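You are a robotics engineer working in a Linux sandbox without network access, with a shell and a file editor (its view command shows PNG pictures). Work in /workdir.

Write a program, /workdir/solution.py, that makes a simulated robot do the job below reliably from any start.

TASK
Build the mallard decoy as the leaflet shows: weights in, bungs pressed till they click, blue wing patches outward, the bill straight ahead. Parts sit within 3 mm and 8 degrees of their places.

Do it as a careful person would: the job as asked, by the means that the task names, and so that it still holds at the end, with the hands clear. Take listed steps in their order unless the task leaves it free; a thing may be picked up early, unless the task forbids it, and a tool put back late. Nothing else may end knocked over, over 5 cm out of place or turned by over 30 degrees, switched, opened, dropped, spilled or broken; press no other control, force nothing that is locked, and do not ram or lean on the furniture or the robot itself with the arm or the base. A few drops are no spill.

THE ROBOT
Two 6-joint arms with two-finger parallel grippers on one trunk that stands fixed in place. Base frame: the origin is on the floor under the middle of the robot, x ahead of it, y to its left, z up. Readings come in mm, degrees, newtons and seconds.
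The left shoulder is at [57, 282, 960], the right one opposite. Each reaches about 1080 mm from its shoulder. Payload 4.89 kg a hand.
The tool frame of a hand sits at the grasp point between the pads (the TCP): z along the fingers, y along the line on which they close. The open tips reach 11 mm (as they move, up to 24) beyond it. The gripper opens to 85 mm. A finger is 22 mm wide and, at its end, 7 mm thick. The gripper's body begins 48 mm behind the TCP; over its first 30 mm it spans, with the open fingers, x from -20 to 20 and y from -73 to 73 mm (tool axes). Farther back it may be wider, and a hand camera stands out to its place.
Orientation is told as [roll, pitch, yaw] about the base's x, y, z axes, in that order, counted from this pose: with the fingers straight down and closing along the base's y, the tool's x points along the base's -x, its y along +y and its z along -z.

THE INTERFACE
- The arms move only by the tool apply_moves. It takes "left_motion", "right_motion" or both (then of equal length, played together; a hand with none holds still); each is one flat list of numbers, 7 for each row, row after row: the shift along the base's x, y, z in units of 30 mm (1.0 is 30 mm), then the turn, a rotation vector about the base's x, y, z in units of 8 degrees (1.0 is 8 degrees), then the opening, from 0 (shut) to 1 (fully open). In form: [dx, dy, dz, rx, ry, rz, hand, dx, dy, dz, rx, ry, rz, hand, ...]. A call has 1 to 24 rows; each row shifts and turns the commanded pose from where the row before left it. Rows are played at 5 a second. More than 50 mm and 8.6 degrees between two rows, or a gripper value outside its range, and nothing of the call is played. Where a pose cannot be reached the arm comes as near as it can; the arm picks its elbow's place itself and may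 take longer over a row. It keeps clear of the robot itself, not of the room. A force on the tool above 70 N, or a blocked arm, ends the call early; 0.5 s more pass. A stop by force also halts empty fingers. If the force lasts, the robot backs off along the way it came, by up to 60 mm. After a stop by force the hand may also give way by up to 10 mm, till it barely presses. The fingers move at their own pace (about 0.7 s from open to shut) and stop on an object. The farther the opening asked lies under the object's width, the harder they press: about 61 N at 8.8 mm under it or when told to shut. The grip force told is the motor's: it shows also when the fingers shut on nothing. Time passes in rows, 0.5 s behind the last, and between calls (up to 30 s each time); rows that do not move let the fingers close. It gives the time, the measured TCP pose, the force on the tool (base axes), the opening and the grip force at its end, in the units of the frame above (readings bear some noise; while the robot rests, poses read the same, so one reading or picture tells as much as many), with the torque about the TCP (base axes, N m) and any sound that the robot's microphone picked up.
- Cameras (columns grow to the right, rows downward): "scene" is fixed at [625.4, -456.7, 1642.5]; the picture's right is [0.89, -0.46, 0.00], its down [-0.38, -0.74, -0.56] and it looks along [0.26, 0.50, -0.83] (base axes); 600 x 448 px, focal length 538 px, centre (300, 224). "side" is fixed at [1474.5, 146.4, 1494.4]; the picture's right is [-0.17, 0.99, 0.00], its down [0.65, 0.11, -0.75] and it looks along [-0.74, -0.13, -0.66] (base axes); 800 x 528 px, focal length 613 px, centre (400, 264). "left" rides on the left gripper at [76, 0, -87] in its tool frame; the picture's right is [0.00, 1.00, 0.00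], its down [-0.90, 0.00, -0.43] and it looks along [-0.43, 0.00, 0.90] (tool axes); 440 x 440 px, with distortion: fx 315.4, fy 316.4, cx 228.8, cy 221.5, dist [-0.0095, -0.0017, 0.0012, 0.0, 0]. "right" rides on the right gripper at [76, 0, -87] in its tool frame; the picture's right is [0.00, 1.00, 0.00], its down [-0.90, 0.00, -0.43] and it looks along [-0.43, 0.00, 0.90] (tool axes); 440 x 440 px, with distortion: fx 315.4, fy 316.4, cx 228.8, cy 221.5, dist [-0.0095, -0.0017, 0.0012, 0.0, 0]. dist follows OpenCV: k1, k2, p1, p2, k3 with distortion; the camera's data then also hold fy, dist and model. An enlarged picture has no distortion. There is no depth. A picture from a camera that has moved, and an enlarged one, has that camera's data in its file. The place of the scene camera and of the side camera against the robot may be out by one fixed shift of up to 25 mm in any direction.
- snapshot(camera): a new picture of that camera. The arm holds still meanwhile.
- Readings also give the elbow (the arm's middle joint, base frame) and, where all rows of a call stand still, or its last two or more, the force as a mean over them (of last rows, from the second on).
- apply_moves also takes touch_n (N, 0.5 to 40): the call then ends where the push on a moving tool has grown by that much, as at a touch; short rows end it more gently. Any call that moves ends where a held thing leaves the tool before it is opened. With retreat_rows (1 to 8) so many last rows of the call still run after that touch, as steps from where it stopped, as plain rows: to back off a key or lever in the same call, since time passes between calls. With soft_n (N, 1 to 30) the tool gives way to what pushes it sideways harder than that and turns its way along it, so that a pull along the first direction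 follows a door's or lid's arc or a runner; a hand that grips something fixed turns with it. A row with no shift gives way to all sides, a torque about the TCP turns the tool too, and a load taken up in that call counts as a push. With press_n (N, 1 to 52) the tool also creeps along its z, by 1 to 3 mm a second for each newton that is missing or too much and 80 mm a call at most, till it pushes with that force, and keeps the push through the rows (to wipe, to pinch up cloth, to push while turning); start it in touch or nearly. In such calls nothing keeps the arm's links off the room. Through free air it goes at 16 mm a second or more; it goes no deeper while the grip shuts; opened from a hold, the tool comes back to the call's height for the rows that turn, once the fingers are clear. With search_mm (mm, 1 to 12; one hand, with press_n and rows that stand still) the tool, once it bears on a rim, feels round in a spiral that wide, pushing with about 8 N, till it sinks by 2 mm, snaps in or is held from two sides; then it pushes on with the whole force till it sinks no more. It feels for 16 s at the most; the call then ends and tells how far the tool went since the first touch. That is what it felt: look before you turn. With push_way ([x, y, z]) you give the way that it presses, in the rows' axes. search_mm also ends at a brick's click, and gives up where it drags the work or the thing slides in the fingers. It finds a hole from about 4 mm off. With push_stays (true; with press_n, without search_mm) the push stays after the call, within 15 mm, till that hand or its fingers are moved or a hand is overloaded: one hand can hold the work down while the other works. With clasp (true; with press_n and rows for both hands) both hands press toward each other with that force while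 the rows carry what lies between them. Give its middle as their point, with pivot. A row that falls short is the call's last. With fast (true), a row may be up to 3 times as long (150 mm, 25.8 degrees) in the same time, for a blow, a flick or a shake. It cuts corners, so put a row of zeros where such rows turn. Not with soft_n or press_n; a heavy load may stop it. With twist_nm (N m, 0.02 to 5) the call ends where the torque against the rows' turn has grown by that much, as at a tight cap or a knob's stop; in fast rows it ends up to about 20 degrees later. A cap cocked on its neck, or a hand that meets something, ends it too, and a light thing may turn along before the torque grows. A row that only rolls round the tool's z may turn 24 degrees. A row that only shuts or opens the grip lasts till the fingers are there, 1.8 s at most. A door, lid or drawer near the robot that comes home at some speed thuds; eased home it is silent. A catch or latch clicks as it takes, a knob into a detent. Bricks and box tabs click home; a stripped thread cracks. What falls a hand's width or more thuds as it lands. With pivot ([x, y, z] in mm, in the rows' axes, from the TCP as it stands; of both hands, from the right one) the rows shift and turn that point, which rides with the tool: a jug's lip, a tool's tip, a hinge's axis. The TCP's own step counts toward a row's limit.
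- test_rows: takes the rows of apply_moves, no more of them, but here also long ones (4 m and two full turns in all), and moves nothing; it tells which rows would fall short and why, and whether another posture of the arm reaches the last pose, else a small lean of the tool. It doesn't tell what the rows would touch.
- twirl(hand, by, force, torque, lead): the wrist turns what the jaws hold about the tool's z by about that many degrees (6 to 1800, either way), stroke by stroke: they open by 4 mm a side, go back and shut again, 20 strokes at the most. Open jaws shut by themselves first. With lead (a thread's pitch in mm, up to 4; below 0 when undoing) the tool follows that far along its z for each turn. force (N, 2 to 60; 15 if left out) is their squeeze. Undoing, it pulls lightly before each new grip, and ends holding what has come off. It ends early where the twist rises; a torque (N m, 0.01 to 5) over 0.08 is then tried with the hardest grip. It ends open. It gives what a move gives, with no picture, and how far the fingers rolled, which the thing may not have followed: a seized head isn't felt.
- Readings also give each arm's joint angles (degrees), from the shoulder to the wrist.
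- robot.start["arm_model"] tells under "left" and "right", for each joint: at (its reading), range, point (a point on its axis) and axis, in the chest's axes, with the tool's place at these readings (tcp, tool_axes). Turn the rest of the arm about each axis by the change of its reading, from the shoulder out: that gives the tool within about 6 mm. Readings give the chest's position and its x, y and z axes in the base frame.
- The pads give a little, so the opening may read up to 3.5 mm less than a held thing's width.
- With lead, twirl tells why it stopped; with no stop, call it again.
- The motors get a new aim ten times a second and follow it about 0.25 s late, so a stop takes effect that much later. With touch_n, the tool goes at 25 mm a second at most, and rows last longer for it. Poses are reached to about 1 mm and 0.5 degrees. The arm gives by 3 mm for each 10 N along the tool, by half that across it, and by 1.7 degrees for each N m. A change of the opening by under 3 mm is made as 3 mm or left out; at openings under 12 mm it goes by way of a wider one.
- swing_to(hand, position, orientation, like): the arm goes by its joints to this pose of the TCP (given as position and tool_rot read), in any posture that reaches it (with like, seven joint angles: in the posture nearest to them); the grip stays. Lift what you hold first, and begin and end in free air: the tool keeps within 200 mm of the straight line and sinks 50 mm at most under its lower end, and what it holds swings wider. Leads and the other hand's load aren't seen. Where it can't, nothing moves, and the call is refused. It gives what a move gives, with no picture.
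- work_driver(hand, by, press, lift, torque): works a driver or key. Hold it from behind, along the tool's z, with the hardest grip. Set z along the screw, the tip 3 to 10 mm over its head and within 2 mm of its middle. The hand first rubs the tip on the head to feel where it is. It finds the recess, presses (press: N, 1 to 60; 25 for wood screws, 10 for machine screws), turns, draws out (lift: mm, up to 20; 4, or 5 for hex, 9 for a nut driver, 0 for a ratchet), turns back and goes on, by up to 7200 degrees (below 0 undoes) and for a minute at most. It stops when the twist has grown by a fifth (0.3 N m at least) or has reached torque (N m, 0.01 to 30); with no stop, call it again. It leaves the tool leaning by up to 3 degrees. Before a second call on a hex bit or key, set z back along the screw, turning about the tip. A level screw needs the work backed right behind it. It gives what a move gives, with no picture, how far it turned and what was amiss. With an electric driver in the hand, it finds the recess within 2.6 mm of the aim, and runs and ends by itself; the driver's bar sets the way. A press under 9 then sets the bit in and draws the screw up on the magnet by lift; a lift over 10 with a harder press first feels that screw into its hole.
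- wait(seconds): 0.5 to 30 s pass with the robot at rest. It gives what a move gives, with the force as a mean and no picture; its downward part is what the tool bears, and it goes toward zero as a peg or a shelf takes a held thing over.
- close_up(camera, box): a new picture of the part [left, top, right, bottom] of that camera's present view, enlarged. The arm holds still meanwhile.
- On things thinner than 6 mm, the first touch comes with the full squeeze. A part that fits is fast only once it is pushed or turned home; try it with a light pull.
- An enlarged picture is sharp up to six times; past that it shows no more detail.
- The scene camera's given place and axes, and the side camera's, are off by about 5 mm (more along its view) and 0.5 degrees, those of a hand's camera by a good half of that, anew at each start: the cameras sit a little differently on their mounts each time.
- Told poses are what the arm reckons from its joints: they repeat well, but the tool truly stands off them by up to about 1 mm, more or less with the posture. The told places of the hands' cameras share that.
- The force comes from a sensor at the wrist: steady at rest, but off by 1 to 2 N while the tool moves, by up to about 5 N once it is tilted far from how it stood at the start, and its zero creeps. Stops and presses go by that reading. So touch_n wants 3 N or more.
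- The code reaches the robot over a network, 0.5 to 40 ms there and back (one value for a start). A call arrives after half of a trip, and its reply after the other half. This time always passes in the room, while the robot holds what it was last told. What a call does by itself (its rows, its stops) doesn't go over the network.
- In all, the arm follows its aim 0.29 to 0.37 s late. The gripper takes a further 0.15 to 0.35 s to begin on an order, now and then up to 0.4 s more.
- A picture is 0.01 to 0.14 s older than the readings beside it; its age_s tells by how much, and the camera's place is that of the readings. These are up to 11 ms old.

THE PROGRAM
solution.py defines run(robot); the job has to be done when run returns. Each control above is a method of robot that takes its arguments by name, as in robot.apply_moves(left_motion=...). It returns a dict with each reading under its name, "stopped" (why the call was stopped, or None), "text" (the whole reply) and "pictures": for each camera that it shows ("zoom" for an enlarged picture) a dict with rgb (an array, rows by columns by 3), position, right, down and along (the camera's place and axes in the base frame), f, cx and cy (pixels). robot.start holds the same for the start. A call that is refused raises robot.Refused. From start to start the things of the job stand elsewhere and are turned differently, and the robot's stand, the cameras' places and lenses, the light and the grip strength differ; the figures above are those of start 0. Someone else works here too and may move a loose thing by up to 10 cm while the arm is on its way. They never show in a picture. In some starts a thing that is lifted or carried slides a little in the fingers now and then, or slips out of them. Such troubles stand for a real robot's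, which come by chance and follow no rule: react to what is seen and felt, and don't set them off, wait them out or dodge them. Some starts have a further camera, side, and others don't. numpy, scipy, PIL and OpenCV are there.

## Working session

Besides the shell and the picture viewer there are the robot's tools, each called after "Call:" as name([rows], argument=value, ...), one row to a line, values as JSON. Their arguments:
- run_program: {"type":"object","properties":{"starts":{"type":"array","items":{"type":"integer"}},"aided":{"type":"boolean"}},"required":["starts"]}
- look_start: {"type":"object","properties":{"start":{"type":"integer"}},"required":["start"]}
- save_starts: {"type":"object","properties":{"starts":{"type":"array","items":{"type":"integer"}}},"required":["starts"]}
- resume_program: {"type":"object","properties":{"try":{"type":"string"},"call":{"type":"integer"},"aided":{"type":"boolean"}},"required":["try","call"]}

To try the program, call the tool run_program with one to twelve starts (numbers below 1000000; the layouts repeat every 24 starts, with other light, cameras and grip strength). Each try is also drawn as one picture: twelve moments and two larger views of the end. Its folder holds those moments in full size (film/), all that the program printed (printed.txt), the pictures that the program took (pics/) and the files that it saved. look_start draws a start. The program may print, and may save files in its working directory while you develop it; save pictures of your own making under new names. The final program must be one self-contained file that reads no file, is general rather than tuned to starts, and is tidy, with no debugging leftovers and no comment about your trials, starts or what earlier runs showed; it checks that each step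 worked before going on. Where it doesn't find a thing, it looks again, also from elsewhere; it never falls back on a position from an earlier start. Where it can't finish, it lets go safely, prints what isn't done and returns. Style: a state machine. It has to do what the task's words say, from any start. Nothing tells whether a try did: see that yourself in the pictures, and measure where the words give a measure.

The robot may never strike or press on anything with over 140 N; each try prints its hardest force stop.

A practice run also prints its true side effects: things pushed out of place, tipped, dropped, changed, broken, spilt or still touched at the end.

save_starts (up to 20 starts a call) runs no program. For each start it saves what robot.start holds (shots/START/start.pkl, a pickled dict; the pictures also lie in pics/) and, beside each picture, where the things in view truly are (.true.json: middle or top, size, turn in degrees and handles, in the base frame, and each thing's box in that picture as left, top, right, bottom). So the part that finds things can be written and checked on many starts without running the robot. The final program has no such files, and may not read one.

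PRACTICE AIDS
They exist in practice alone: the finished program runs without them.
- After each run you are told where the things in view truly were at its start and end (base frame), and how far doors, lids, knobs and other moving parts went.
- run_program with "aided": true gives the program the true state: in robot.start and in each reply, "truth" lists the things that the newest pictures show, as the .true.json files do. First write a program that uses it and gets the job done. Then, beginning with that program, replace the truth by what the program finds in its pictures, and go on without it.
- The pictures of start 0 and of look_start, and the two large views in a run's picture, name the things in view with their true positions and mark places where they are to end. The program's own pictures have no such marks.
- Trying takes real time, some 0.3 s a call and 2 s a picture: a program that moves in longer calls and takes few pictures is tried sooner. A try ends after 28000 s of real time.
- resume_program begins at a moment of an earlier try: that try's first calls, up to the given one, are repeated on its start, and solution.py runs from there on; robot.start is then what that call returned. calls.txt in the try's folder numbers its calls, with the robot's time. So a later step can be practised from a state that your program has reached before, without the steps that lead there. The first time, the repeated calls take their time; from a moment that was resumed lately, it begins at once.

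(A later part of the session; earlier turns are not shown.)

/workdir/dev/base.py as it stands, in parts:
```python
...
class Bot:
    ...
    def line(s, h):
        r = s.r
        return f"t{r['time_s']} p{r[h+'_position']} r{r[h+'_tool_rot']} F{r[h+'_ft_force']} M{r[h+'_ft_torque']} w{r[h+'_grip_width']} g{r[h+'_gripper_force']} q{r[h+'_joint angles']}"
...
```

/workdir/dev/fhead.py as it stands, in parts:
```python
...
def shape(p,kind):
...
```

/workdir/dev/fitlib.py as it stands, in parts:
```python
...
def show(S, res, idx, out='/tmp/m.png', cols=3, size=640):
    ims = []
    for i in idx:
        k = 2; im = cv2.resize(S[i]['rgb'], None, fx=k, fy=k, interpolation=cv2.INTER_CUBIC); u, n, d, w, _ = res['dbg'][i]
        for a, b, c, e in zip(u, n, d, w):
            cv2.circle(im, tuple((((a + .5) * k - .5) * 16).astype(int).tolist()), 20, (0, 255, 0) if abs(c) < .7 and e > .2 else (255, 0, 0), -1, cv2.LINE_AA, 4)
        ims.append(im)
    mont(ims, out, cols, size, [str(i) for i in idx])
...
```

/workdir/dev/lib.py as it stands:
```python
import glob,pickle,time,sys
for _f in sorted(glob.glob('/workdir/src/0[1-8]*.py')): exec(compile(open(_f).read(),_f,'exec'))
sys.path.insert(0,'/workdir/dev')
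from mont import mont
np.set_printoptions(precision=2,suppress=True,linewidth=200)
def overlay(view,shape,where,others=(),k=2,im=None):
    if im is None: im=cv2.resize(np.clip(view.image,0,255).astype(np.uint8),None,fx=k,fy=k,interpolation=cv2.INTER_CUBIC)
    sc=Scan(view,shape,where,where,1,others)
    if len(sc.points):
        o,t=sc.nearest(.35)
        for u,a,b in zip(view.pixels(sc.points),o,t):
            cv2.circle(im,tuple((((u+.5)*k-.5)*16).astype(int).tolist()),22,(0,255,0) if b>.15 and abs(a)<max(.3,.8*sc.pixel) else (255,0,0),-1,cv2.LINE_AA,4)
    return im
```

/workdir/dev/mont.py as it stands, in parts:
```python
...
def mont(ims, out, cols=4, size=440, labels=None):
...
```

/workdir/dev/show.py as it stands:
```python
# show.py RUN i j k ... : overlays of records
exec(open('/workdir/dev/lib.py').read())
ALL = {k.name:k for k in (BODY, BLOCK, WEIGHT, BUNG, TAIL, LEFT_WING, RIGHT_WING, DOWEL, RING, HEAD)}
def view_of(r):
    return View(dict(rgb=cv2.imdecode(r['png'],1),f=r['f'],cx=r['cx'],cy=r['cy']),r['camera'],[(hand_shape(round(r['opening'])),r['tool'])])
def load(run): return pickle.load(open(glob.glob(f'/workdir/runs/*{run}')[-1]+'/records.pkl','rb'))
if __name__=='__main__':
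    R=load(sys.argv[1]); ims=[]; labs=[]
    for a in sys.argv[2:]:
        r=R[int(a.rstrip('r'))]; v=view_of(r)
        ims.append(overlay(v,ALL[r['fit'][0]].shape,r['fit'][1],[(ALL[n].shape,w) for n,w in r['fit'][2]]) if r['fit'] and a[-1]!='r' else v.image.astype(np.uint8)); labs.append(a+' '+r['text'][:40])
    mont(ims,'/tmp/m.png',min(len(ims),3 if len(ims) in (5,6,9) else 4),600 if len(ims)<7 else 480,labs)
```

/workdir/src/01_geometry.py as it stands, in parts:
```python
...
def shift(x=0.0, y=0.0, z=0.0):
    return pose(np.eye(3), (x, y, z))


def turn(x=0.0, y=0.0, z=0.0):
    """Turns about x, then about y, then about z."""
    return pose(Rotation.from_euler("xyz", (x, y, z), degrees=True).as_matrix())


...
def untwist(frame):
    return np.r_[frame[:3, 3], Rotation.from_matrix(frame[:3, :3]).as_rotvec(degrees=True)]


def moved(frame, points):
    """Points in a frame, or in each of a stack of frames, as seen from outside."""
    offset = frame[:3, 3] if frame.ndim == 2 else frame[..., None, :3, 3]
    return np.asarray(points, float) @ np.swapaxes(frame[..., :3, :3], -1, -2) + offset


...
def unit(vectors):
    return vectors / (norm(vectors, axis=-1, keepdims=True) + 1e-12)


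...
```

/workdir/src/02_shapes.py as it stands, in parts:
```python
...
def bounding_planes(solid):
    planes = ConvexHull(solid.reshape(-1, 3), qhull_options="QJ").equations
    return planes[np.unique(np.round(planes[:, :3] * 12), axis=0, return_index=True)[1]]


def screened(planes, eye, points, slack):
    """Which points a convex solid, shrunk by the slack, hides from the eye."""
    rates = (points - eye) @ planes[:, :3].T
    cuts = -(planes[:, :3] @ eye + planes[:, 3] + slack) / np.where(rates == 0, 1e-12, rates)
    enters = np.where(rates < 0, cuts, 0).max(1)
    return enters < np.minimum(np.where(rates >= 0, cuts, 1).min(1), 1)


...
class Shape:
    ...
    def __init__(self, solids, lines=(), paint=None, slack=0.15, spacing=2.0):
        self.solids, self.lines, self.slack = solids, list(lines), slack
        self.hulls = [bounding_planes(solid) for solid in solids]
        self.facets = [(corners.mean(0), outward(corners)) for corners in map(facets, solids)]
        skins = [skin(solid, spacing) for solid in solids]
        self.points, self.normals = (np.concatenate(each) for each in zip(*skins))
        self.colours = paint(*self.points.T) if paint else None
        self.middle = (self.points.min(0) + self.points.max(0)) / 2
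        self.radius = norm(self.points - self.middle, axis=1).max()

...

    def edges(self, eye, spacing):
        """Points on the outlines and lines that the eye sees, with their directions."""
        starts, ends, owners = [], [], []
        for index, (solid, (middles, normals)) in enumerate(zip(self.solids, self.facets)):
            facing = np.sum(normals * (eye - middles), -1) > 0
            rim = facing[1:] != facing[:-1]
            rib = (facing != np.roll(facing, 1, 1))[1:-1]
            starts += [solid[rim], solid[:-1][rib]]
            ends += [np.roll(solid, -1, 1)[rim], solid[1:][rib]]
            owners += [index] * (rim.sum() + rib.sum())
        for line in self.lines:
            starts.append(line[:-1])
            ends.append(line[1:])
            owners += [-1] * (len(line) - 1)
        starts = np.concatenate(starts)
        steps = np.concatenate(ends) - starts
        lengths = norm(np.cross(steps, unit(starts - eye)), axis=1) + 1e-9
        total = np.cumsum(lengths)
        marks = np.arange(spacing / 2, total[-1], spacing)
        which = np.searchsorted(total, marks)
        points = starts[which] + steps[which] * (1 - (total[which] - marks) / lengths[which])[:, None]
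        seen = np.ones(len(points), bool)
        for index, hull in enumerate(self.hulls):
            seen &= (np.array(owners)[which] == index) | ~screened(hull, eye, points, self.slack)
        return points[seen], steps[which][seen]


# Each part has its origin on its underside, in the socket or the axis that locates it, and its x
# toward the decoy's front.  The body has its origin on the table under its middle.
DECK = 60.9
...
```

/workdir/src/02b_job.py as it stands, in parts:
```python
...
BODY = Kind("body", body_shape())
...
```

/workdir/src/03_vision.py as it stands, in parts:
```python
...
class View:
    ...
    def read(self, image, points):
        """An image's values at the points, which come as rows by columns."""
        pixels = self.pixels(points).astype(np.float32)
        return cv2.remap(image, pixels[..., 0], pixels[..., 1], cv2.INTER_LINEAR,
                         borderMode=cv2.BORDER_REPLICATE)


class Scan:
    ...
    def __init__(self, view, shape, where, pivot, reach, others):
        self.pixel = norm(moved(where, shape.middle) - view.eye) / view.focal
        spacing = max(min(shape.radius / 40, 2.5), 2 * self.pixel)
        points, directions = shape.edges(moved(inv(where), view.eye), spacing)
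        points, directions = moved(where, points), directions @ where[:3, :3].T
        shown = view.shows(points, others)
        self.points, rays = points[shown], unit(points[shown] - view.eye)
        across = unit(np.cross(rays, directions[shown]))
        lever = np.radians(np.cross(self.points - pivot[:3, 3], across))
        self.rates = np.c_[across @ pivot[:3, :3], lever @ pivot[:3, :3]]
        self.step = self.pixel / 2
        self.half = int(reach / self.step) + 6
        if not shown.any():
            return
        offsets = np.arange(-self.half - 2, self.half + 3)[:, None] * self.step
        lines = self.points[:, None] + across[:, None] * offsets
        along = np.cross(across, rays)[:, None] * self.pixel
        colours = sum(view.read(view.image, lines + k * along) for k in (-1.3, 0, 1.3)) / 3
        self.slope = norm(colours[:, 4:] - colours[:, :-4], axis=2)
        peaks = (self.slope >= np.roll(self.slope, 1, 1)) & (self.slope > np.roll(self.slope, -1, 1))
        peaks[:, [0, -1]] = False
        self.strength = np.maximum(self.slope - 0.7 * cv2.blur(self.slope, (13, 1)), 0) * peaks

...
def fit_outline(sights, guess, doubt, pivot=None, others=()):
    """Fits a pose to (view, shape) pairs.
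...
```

```bash
cd /workdir; cat dev/x1.py; cat runs/013_start4/printed.txt | head -60; tail -60 runs/012_start5/printed.txt; cat shots/5/pics/000_scene.true.json | head -c 2500
```

```text
def run(robot):
    robot.start['pictures'] = {'left': {'rgb': np.zeros((440,1)), 'f': 315, 'cx': 228, 'cy': 221}}; robot.start['pictures']['right'] = robot.start['pictures']['left']
    h = 'left' if robot.start['left_position'][0] > 600 else 'right'
    a = Arm(Spy(robot), h); a.order = 0
    a.lower(15); T = a.pose.copy()
    def rep(tag, goal=T): print(tag, 'd', (a.pose - goal)[:3, 3], 'rot', untwist(a.pose @ inv(goal))[3:], 'F', a.force, 'M', a.reply[h + '_ft_torque'], a.stopped, a.reply['time_s'], flush=True)
    rep('touch')
    for f in (12, 24, 32, 40, 46, 52, 52):
        a.move(rest=6, press_n=f, push_way=[0, 0, -1], soft_n=1.5); rep(f'press {f}')
    a.move(rest=2); rep('rest')
    a.move(rest=8, press_n=2, push_way=[0, 0, -1], soft_n=1.5); rep('ease')
    a.move(rest=2); rep('rest')
    a.picture([130,200,330,400])
touch d [0. 0. 0.] rot [-0.  0. -0.] F [-1.5  0.1  0.6] M [0.01, -0.21, 0.07] stopped in row 5 (left hand): the force on the tool changed by as much as was asked; the commanded pose now lies on the row's line, as far along as the tool got 174.5
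press 12 d [ 0.1 -0.1 -0.7] rot [-0.17 -0.25 -0.  ] F [-1.7  0.4 11.4] M [-0.06, -0.34, 0.08] None 176.3
press 24 d [-0.3 -0.1 -4.8] rot [-0.27 -0.55 -0.06] F [-3.2  1.4 20.6] M [-0.03, -0.26, 0.06] None 178.2
      ~~ heard: snap
press 32 d [-0.3  0.  -6.3] rot [-0.7  -0.86 -0.04] F [-1.8  0.7 31.7] M [-0.15, -0.21, 0.07] None 180.0
press 40 d [-0.4  0.2 -6.4] rot [-1.05 -1.22 -0.09] F [-2.1 -1.3 38.9] M [-0.25, -0.2, 0.08] None 181.8
press 46 d [-0.5  0.3 -6.5] rot [-1.24 -1.33 -0.03] F [-3.2 -0.5 46.6] M [-0.3, -0.12, 0.03] None 183.6
press 52 d [-0.5  0.3 -6.5] rot [-1.3  -1.41 -0.13] F [-4.2 -0.2 52.7] M [-0.22, -0.06, 0.06] None 185.4
press 52 d [-0.6  0.3 -6.5] rot [-1.3  -1.41 -0.13] F [-4.   1.7 52.4] M [-0.25, -0.09, 0.02] None 187.3
rest d [-0.5  0.3 -6.5] rot [-1.3  -1.41 -0.13] F [-3.8  1.8 52.7] M [-0.25, -0.07, 0.01] None 188.3
ease d [-0.3  0.  -6.4] rot [-0.49 -0.39  0.01] F [-1.1  0.2  3. ] M [-0.21, -0.05, 0.04] None 190.5
rest d [-0.3  0.  -6.4] rot [-0.41 -0.44 -0.04] F [-0.9 -0.3  2.9] M [-0.15, -0.09, 0.04] None 191.5
    #80 check: 0.40 n 139 [-0.53  0.57 -0.34 -0.25 -0.39 -0.  ]
== PLAN ring   [call 217 t 366.9 cpu 25]
    plan right final True cost 0.1 part [ 728.  182.  740.   -0.   -0. -139.] grip [  0.94  -0.55  25.12   6.54  -1.75 149.88]
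== FETCH ring   [call 217 t 366.9 cpu 26]
    #81 fetch: 0.97 n 781 [-0.37 -1.04  0.56  0.03  0.04  0.  ]
== GRASP ring   [call 220 t 375.6 cpu 26]
    at grasp: off [-0.39  0.11  0.32 -0.11  0.05  0.  ] force [ 0.3 -1.3  0.1]
    shut: 40.3 of 40.7 force [ 0.  -1.1  0.2] [-0.41  0.11  0.12 -0.11  0.05  0.  ]
== CARRY ring   [call 223 t 382.5 cpu 26]
    #82 load: snug 0.95 [ 0.11  0.16  0.28  0.02 -0.13 -0.  ] slid 0.95 [ 0.09  0.15  0.32  0.02 -0.17  0.01] n 621
    carried: None 40.3
== ALIGN ring   [call 225 t 386.6 cpu 26]
    #83 body: 0.78 n 183 [-2.33  0.02  1.14  0.01 -0.01 -0.39]
    #84 load: snug 0.93 [ 0.05  0.01 -0.12 -0.03  0.06  0.09] slid 0.92 [ 0.07  0.01 -0.15 -0.    0.09  0.44] n 623
    #85 body: 0.79 n 43 [ 2.13  0.43 -0.99  0.   -0.01  0.42]
    align off 1.42 0.47
== SEAT ring   [call 228 t 388.3 cpu 27]
    over: [-0.42 -0.3  30.71 -0.23 -0.13  0.13]
    seat: touched True height 0.71 want 0.0 F [ 0.9 -0.2  0.6]
    press 15: F [-3.7 -1.  14.8] z 826.8 []
      after: F [-2.3 -0.8 14.2] z 826.8
      after: F [-1.6  0.1  8.7] z 826.8
      after: F [ 1.9 -1.   6.6] z 826.8
    #86 load: snug 0.80 [ 0.    0.01 -0.03  0.15  0.04  0.01] slid 0.80 [ 0.01  0.01 -0.04  0.17  0.05  0.05] n 622
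    #87 body: 0.80 n 35 [-0.35  0.24  0.01  0.    0.    0.14]
    seated at [-0.27 -0.27  0.5   0.09 -0.12 -0.06]
== CHECK ring   [call 240 t 405.7 cpu 27]
    #88 body: 0.59 n 139 [-1.2  -0.53  0.98  0.02  0.01  0.04]
    #89 check: 0.78 n 503 [ 1.24  0.1  -0.36 -0.   -0.43  0.  ]
== PLAN head   [call 241 t 405.7 cpu 28]
    plan right final True cost 0.0 part [ 709.62 -224.28  740.     -0.     -0.   -157.  ] grip [  8.5   -0.01  44.4    0.     0.   180.  ]
== FETCH head   [call 241 t 405.7 cpu 32]
    #90 fetch: 0.95 n 183 [-0.34 -0.74  0.01 -0.01  0.02  0.42]
== GRASP head   [call 243 t 413.6 cpu 32]
    at grasp: off [-0.17 -0.03  0.4  -0.29 -0.28 -0.28] force [ 0.2 -1.5  0.5]
    shut: 44.8 of 44.1 force [ 0.  -1.6  0.5] [-0.18 -0.03  0.1  -0.39 -0.28 -0.28]
== CARRY head   [call 246 t 421.1 cpu 32]
    #91 load: snug 0.76 [ 0.24  0.05  0.    0.17  0.11 -0.02] slid 0.85 [ 0.55 -0.09 -0.21  0.84 -1.21  0.13] n 174
    carried: None 44.8
== ALIGN head   [call 248 t 425.4 cpu 33]
    #92 body: 0.74 n 124 [-0.73 -0.16 -0.29  0.   -0.   -0.8 ]
    #93 load: snug 0.84 [ 0.11  0.   -0.1  -0.15  0.38  0.03] slid 0.86 [ 0.15  0.1  -0.45 -0.53 -0.03 -0.09] n 175
    #94 body: 0.93 n 81 [ 0.11 -0.17 -0.11 -0.   -0.    0.04]
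    align off 0.42 0.32
== SEAT head   [call 251 t 427.1 cpu 33]
    over: [-0.25  0.21 31.58  0.01  0.21 -0.19]
    seat: touched True height 23.06 want 9.000000000000007 F [ 0.5 -1.2  0.9]
    press 15: F [-1.5 -4.  14.2] z 868.7 []
      after: F [-1.5 -3.7 14.1] z 868.7
      after: F [ 1.2 -2.   8.9] z 868.6
      after: F [ 1.2 -1.5  6.9] z 868.6
    #95 load: snug 0.85 [ 0.14 -0.04 -0.37 -0.05  0.38  0.04] slid 0.85 [ 0.14 -0.06 -0.4   0.07  0.46  0.08] n 177
    #96 body: 0.93 n 81 [-0.05 -0.12  0.18 -0.    0.    0.03]
    seated at [ 0.14  0.86 22.94  0.   -0.13 -0.18]
== CHECK head   [call 263 t 442.5 cpu 33]
    #97 body: 0.81 n 113 [ 0.42  0.42  0.17  0.01 -0.   -0.06]
    #98 check: 0.79 n 170 [ 0.28  0.51 12.5  -0.32 -1.13 -0.08]
== PLAN    [call 264 t 442.5 cpu 33]
== FINISH    [call 264 t 442.5 cpu 33]
The decoy is built.
{"time_s": 0.0, "things": [{"name": "decoy body", "centre": [854.0, 1.0, 775.0], "size": [279.0, 140.0, 71.0], "yaw": -94.0, "tilt": 0, "foot_top_z": [740.0, 811.0], "box": [301, 131, 375, 252]}, {"name": "ballast weight", "centre": [776.0, 363.0, 755.0], "size": [18.0, 18.0, 30.0], "yaw": -20.0, "tilt": 0, "foot_top_z": [740.0, 770.0], "box": [277, 65, 285, 79]}, {"name": "left wing", "centre": [724.0, -391.0, 754.0], "size": [130.0, 41.0, 27.0], "yaw": 14.0, "tilt": 0, "foot_top_z": [740.0, 767.0], "box": [253, 380, 329, 425]}, {"name": "ballast weight", "centre": [967.0, 152.0, 755.0], "size": [18.0, 18.0, 30.0], "yaw": 119.0, "tilt": 0, "foot_top_z": [740.0, 770.0], "box": [374, 124, 383, 139]}, {"name": "right wing", "centre": [872.0, -260.0, 754.0], "size": [130.0, 41.0, 27.0], "yaw": 85.0, "tilt": 0, "foot_top_z": [740.0, 767.0], "box": [355, 281, 379, 353]}, {"name": "decoy tail", "centre": [874.0, 205.0, 756.0], "size": [71.0, 50.0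, 31.0], "yaw": -162.0, "tilt": 0, "foot_top_z": [740.0, 771.0], "box": [316, 107, 347, 132]}, {"name": "neck dowel", "centre": [702.0, -149.0, 771.0], "size": [12.0, 12.0, 50.0], "yaw": -91.0, "tilt": 0, "foot_top_z": [746.0, 796.0], "box": [260, 254, 268, 269]}, {"name": "neck ring", "centre": [728.0, 182.0, 744.0], "size": [41.0, 41.0, 9.0], "yaw": -139.0, "tilt": 0, "foot_top_z": [740.0, 749.0], "box": [257, 126, 276, 143]}, {"name": "decoy head", "centre": [682.0, -236.0, 772.0], "size": [106.0, 45.0, 64.0], "yaw": -157.0, "tilt": 0, "foot_top_z": [740.0, 804.0], "box": [249, 286, 285, 319]}, {"name": "wooden bung", "centre": [876.0, 283.0, 749.0], "size": [24.0, 24.0, 19.0], "yaw": -153.0, "tilt": 0, "foot_top_z": [740.0, 759.0], "box": [322, 88, 333, 100]}, {"name": "wooden bung", "centre": [965.0, 202.0, 749.0], "size": [24.0, 24.0, 19.0], "yaw": 54.0, "tilt": 0, "foot_top_z": [740.0, 759.0], "box": [368, 110, 379, 123]}, {"name": "dowel block", "centre": [702.0, -149.0, 750.0], "size": [60.0, 60.0, 20.0], "yaw": -91.0, "tilt": 0, "foot_top_z": [740.0, 760.0], "box": [250, 252, 283, 287]}]}
```

```bash
cd /workdir; python3 dev/show.py 012_start5 0 1 2 3 4 5; cat dev/mont.py; cat dev/truth.py
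```

```text
import sys, cv2, numpy as np
def mont(ims, out, cols=4, size=440, labels=None):
    t=[]
    for i,im in enumerate(ims):
        if isinstance(im,str): lab=im.split('/')[-1]; im=cv2.imread(im)
        else: lab=labels[i] if labels else str(i); im=np.ascontiguousarray(im[...,::-1]) if im.ndim==3 else cv2.cvtColor(im,cv2.COLOR_GRAY2BGR)
        k=size/max(im.shape[:2]); im=cv2.resize(im,None,fx=k,fy=k,interpolation=cv2.INTER_AREA if k<1 else cv2.INTER_CUBIC)
        c=np.zeros((size,size,3),np.uint8); c[:im.shape[0],:im.shape[1]]=im[:size,:size]; cv2.putText(c,lab,(3,14),0,.45,(0,255,255),1); t.append(c)
    while len(t)%cols: t.append(t[0]*0)
    cv2.imwrite(out,np.vstack([np.hstack(t[i:i+cols]) for i in range(0,len(t),cols)]))
if __name__=='__main__':
    mont(sys.argv[3:],'/tmp/m.png',int(sys.argv[1]),int(sys.argv[2]))
import json,glob
def truth(s):
    out=[]
    for f in sorted(glob.glob(f'/workdir/shots/{s}/pics/*.true.json')):
        d=json.load(open(f)); d=d if isinstance(d,list) else d.get('things',d)
        for t in d:
            if not any(t['name']==o['name'] and t['centre']==o['centre'] for o in out): out.append(t)
    return out
```

View /tmp/m.png

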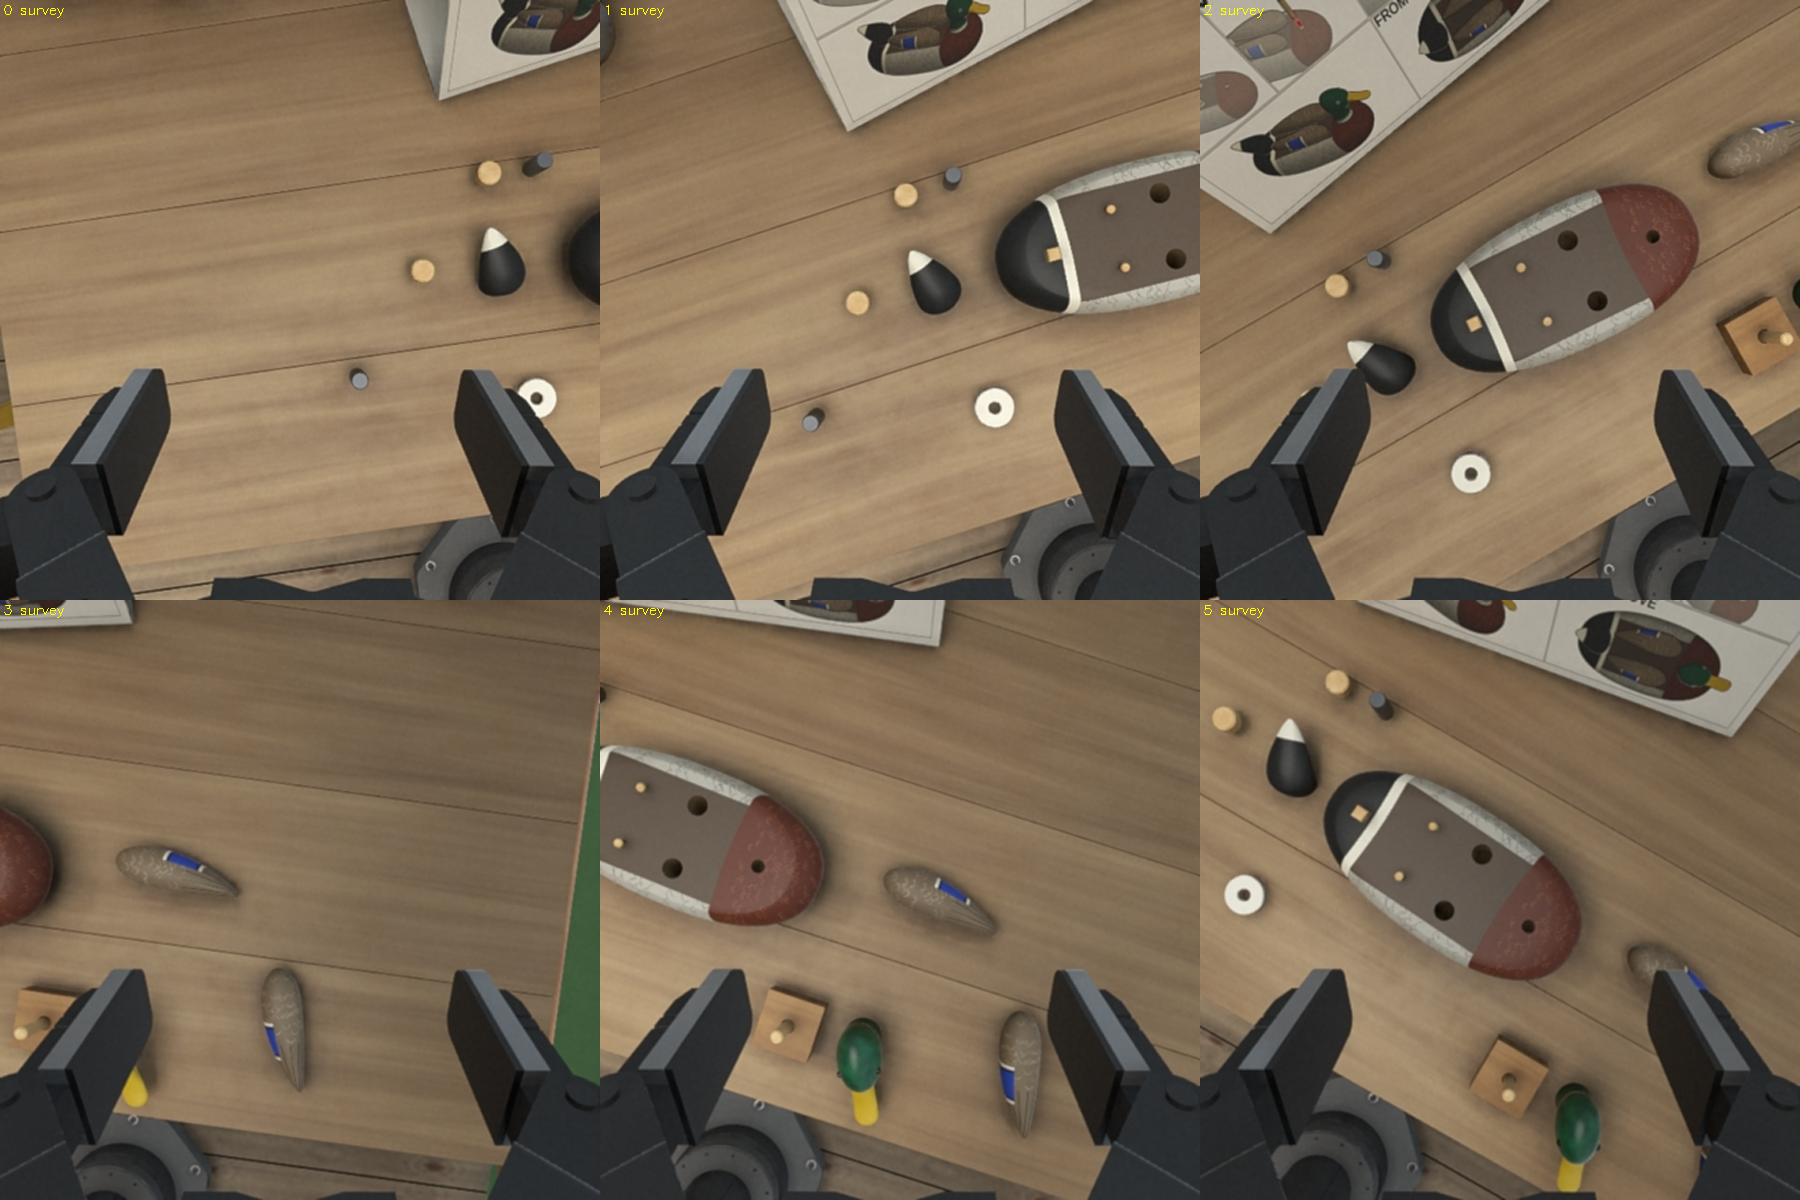

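```bash
cd /workdir; python3 - <<'E'
import re
p='src/02_shapes.py'; s=open(p).read()
old=s[s.index("    def edges(self, eye, spacing):"):s.index("# Each part has its origin")]
new='''    def edges(self, eye, pixel):
        """Points on the outlines and lines that the eye sees, with their directions.  They lie
        closer on small features."""
        pieces = []
        for solid, (middles, normals) in zip(self.solids, self.facets):
            facing = np.sum(normals * (eye - middles), -1) > 0
            rim = facing[1:] != facing[:-1]
            rib = (facing != np.roll(facing, 1, 1))[1:-1]
            pieces.append((np.r_[solid[rim], solid[:-1][rib]],
                           np.r_[np.roll(solid, -1, 1)[rim], solid[1:][rib]]))
        pieces += [(line[:-1], line[1:]) for line in self.lines]
        starts, ends = (np.concatenate(each) for each in zip(*pieces))
        owners = np.repeat(np.arange(len(pieces)), [len(piece[0]) for piece in pieces])
        spacing = np.maximum(np.minimum(self.sizes[owners] / 55, 2.5), 2.5 * pixel)
        steps = ends - starts
        lengths = norm(np.cross(steps, unit(starts - eye)), axis=1) / spacing + 1e-9
        total = np.cumsum(lengths)
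        marks = np.arange(0.5, total[-1])
        which = np.searchsorted(total, marks)
        points = ends[which] - steps[which] * ((total[which] - marks) / lengths[which])[:, None]
        seen = np.ones(len(points), bool)
        for index, hull in enumerate(self.hulls):
            seen &= (owners[which] == index) | ~screened(hull, eye, points, self.slack)
        return points[seen], steps[which][seen]


'''
s=s.replace(old,new)
s=s.replace("""        self.hulls = [bounding_planes(solid) for solid in solids]
""","""        self.sizes = np.array([norm(np.ptp(each.reshape(-1, 3), axis=0)) for each in solids + self.lines])
        self.hulls = [bounding_planes(solid) for solid in solids]
""")
open(p,'w').write(s)
p='src/03_vision.py'; s=open(p).read()
s=s.replace("""        spacing = max(min(shape.radius / 40, 2.5), 2 * self.pixel)
        points, directions = shape.edges(moved(inv(where), view.eye), spacing)""","""        points, directions = shape.edges(moved(inv(where), view.eye), self.pixel)""")
open(p,'w').write(s)
E
grep -n "body\|== \|seat" runs/012_start4/printed.txt | sed -n '95,190p'
```

```text
195:== PLAN dowel   [call 176 t 277.2 cpu 22]
197:== FETCH dowel   [call 176 t 277.2 cpu 22]
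199:== GRASP dowel   [call 178 t 280.8 cpu 23]
202:== CARRY dowel   [call 181 t 287.4 cpu 23]
205:== ALIGN dowel   [call 183 t 292.7 cpu 23]
206:    #73 body: 0.68 n 169 [-1.99  0.72  0.26  0.01  0.01  0.49]
208:    #75 body: 0.81 n 91 [ 1.86  0.24 -0.88  0.    0.03 -0.61]
211:    #77 body: 0.78 n 88 [ 0.14 -0.02 -0.34  0.    0.01 -0.1 ]
213:== SEAT dowel   [call 188 t 295.6 cpu 23]
215:    seat: touched True height -1.19 want -26.0 F [-0.2  0.1  0.3]
221:    #79 body: 0.79 n 82 [-0.08  0.38  0.14 -0.   -0.01  0.02]
222:    seated at [ 0.59  1.9  -3.94  0.86 -0.2  74.97]
223:== CHECK dowel   [call 200 t 309.4 cpu 24]
224:    #80 body: 0.68 n 142 [ 0.04 -0.19 -0.31  0.    0.03  0.05]
226:== PLAN ring   [call 201 t 309.4 cpu 24]
228:== FETCH ring   [call 201 t 309.4 cpu 25]
230:== GRASP ring   [call 203 t 314.3 cpu 25]
233:== CARRY ring   [call 206 t 321.8 cpu 25]
236:== ALIGN ring   [call 208 t 326.4 cpu 25]
237:    #84 body: 0.60 n 144 [-1.22  0.47  0.21  0.01 -0.    0.99]
239:    #86 body: 0.77 n 61 [ 0.91  0.03 -0.09 -0.01 -0.01 -0.37]
241:== SEAT ring   [call 211 t 327.9 cpu 26]
243:    seat: touched True height 1.28 want 0.0 F [ 0.3 -0.4  2.5]
249:    #88 body: 0.80 n 71 [ 0.17  0.82  0.34  0.01  0.01 -0.3 ]
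250:    seated at [-0.06 -0.64  1.15 -0.12 -0.24 89.82]
251:== CHECK ring   [call 222 t 343.4 cpu 26]
252:    #89 body: 0.63 n 148 [ 0.   -0.03 -0.49 -0.01  0.   -0.04]
254:== PLAN head   [call 223 t 343.4 cpu 27]
256:== FETCH head   [call 223 t 343.4 cpu 31]
258:== GRASP head   [call 225 t 350.8 cpu 31]
261:== CARRY head   [call 228 t 357.9 cpu 31]
264:== ALIGN head   [call 230 t 362.0 cpu 31]
265:    #93 body: 0.84 n 118 [ 0.41 -1.55  0.22  0.   -0.01  0.41]
267:    #95 body: 0.85 n 98 [-0.2  -0.1   0.5   0.   -0.01 -0.07]
270:    #97 body: 0.82 n 92 [-0.19  0.16  0.3  -0.   -0.01 -0.03]
273:    #99 body: 0.90 n 81 [ 0.29  0.03 -0.32 -0.   -0.06 -0.11]
275:== SEAT head   [call 237 t 366.5 cpu 32]
277:    seat: touched True height 32.55 want 9.000000000000007 F [ 1.1 -0.2  1.6]
283:    #101 body: 0.87 n 52 [-0.41 -0.06  0.43 -0.   -0.01  0.01]
284:    seated at [-5.58 -1.01 35.55 -2.07 14.37  0.03]
285:== ALIGN head   [call 248 t 378.3 cpu 32]
286:    #102 body: 0.96 n 71 [ 0.13 -0.12 -0.33 -0.   -0.02 -0.06]
288:    #104 body: 0.87 n 31 [-0.19  0.13  0.28  0.   -0.01 -0.01]
291:    #106 body: 0.83 n 30 [ 0.01  0.04 -0.01  0.    0.01 -0.01]
294:    #108 body: 0.90 n 30 [-0.03 -0.03  0.07 -0.    0.   -0.  ]
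296:== SEAT head   [call 255 t 381.7 cpu 33]
298:    seat: touched True height 32.07 want 9.000000000000007 F [0.  0.5 1.4]
304:    #110 body: 0.50 n 24 [-0.2  -0.08 -0.11 -0.   -0.    0.  ]
305:    seated at [-7.11 -0.59 35.3  -1.18 15.44 -0.38]
306:== ALIGN head   [call 266 t 393.1 cpu 33]
307:    #111 body: 0.90 n 31 [-0.22 -0.06  0.14 -0.    0.01  0.07]
309:    #113 body: 0.93 n 30 [-0.03 -0.    0.08 -0.    0.01  0.02]
312:    #115 body: 0.93 n 30 [-0.11  0.02  0.04 -0.    0.01  0.  ]
315:    #117 body: 0.93 n 30 [ 0.01  0.03 -0.01 -0.    0.01  0.01]
317:== SEAT head   [call 273 t 395.9 cpu 33]
319:    seat: touched True height 35.16 want 9.000000000000007 F [-0.5  0.2  1.8]
325:    #119 body: 0.56 n 25 [-0.04  0.02 -0.16  0.    0.   -0.01]
326:    seated at [-4.98 -1.22 34.06 -1.98 15.7   0.02]
327:== ALIGN head   [call 284 t 408.1 cpu 33]
328:    #120 body: 0.85 n 26 [-0.26 -0.05  0.17 -0.    0.01 -0.16]
330:    #122 body: 0.85 n 26 [-0.08  0.01  0.07 -0.    0.01 -0.01]
333:    #124 body: 0.85 n 26 [-0.05 -0.04  0.03 -0.    0.01 -0.  ]
336:    #126 body: 0.85 n 26 [-0.13  0.02  0.02 -0.    0.01 -0.01]
338:== SEAT head   [call 291 t 411.0 cpu 34]
340:    seat: touched True height 34.85 want 9.000000000000007 F [0.2 0.6 1.4]
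346:    #128 body: 0.19 n 21 [-0.08  0.03 -0.06  0.   -0.   -0.  ]
347:    seated at [-7.98 -1.78 35.15 -3.98 27.49 -0.21]
348:== ALIGN head   [call 302 t 423.2 cpu 34]
349:    #129 body: 0.87 n 31 [ 0.25  0.02 -0.21 -0.    0.01  0.15]
351:    #131 body: 0.88 n 32 [ 0.05  0.06  0.1   0.    0.   -0.  ]
354:    #133 body: 0.88 n 32 [ 0.05  0.01 -0.07 -0.    0.01  0.  ]
357:    #135 body: 0.84 n 32 [-0.05  0.01  0.03 -0.    0.    0.02]
359:== SEAT head   [call 309 t 426.1 cpu 35]
361:    seat: touched True height 34.88 want 9.000000000000007 F [0.2 0.7 1. ]
367:    #137 body: 0.05 n 20 [-0.1   0.02 -0.1   0.   -0.   -0.  ]
368:    seated at [-8.56 -2.88 34.72 -5.51 38.05  1.47]
369:== ALIGN head   [call 320 t 438.4 cpu 35]
370:    #138 body: 0.87 n 31 [-0.34 -0.27 -0.05 -0.   -0.    0.08]
372:    #140 body: 0.78 n 32 [-0.01 -0.04 -0.04  0.    0.   -0.02]
375:    #142 body: 0.84 n 32 [-0.07  0.01  0.08  0.   -0.   -0.01]
378:    #144 body: 0.81 n 32 [-0.02 -0.04  0.01  0.    0.   -0.03]
380:== SEAT head   [call 327 t 441.3 cpu 35]
382:    seat: touched True height 42.78 want 9.000000000000007 F [-1.1 -0.1  1. ]
388:    #146 body: 0.05 n 21 [-0.07 -0.01 -0.08 -0.   -0.    0.  ]
389:    seated at [-6.96 -2.48 34.65 -7.76 42.33 -0.13]
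390:== GIVE_UP head   [call 337 t 452.4 cpu 36]
```

```bash
cd /workdir; cat > /tmp/b.py <<'E'
exec(open('/workdir/dev/show.py').read().split("if __name__")[0])
R=load('012_start4')
ims=[];labs=[]
for i in (73,75,77,84,86,93,95,99):
    r=R[i]; v=view_of(r); others=[(ALL[n].shape,w) for n,w in r['fit'][2]]
    g=r['fit'][1].copy(); yaw=np.degrees(np.arctan2(g[1,0],g[0,0])); g=shift(g[0,3],g[1,3],740)@turn(z=yaw)
    pv=g@shift(87,0,DECK)
    t=time.time(); f=fit_outline([(v,BODY.shape)],g,(3,3,.5,.1,.1,1.5),pv,others)
    print(i,f.support,f.count,moved(f.pose,(87,0,DECK)),untwist(f.pose)[3:],'old',moved(r['fit'][1],(87,0,DECK)),time.time()-t)
    ims.append(overlay(v,BODY.shape,f.pose,others)); labs.append(str(i))
print([t for t in r['truth'] if 'body' in t['name']])
mont(ims,'/tmp/m.png',4,480,labs)
E
OMP_NUM_THREADS=1 python3 /tmp/b.py
```

```text
73 0.6581632653061225 196 [ 955.72 -162.03  801.02] [  0.01  -0.   -64.58] old [ 955.48 -159.95  801.38] 0.1323561668395996
75 0.744 125 [ 956.53 -161.54  800.51] [  0.01   0.02 -64.83] old [ 956.51 -161.52  800.5 ] 0.13344335556030273
77 0.7295081967213115 122 [ 955.67 -162.12  800.86] [  0.01   0.01 -64.78] old [ 956.55 -161.66  800.16] 0.12222099304199219
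84 0.6 160 [ 956.26 -160.03  800.94] [  0.    -0.01 -63.87] old [ 956.61 -160.24  800.19] 0.09104442596435547
86 0.6506024096385542 83 [ 957.71 -161.04  800.83] [  0.    0.  -64.9] old [ 957.04 -161.05  800.1 ] 0.1136465072631836
93 0.7293233082706767 133 [ 956.62 -161.49  800.75] [  0.     0.01 -64.63] old [ 956.61 -161.9   800.17] 0.09901046752929688
95 0.7927927927927928 111 [ 956.4  -161.62  800.85] [  0.     0.   -64.26] old [ 956.42 -161.76  800.67] 0.0909571647644043
99 0.9340659340659341 91 [ 956.6  -161.62  800.75] [ -0.01  -0.02 -64.47] old [ 956.64 -161.78  800.66] 0.11609840393066406
[{'name': 'decoy body', 'centre': [919.0, -83.0, 775.0], 'size': [279.0, 140.0, 71.0], 'yaw': -64.0, 'tilt': 0, 'foot_top_z': [740.0, 811.0]}]
```

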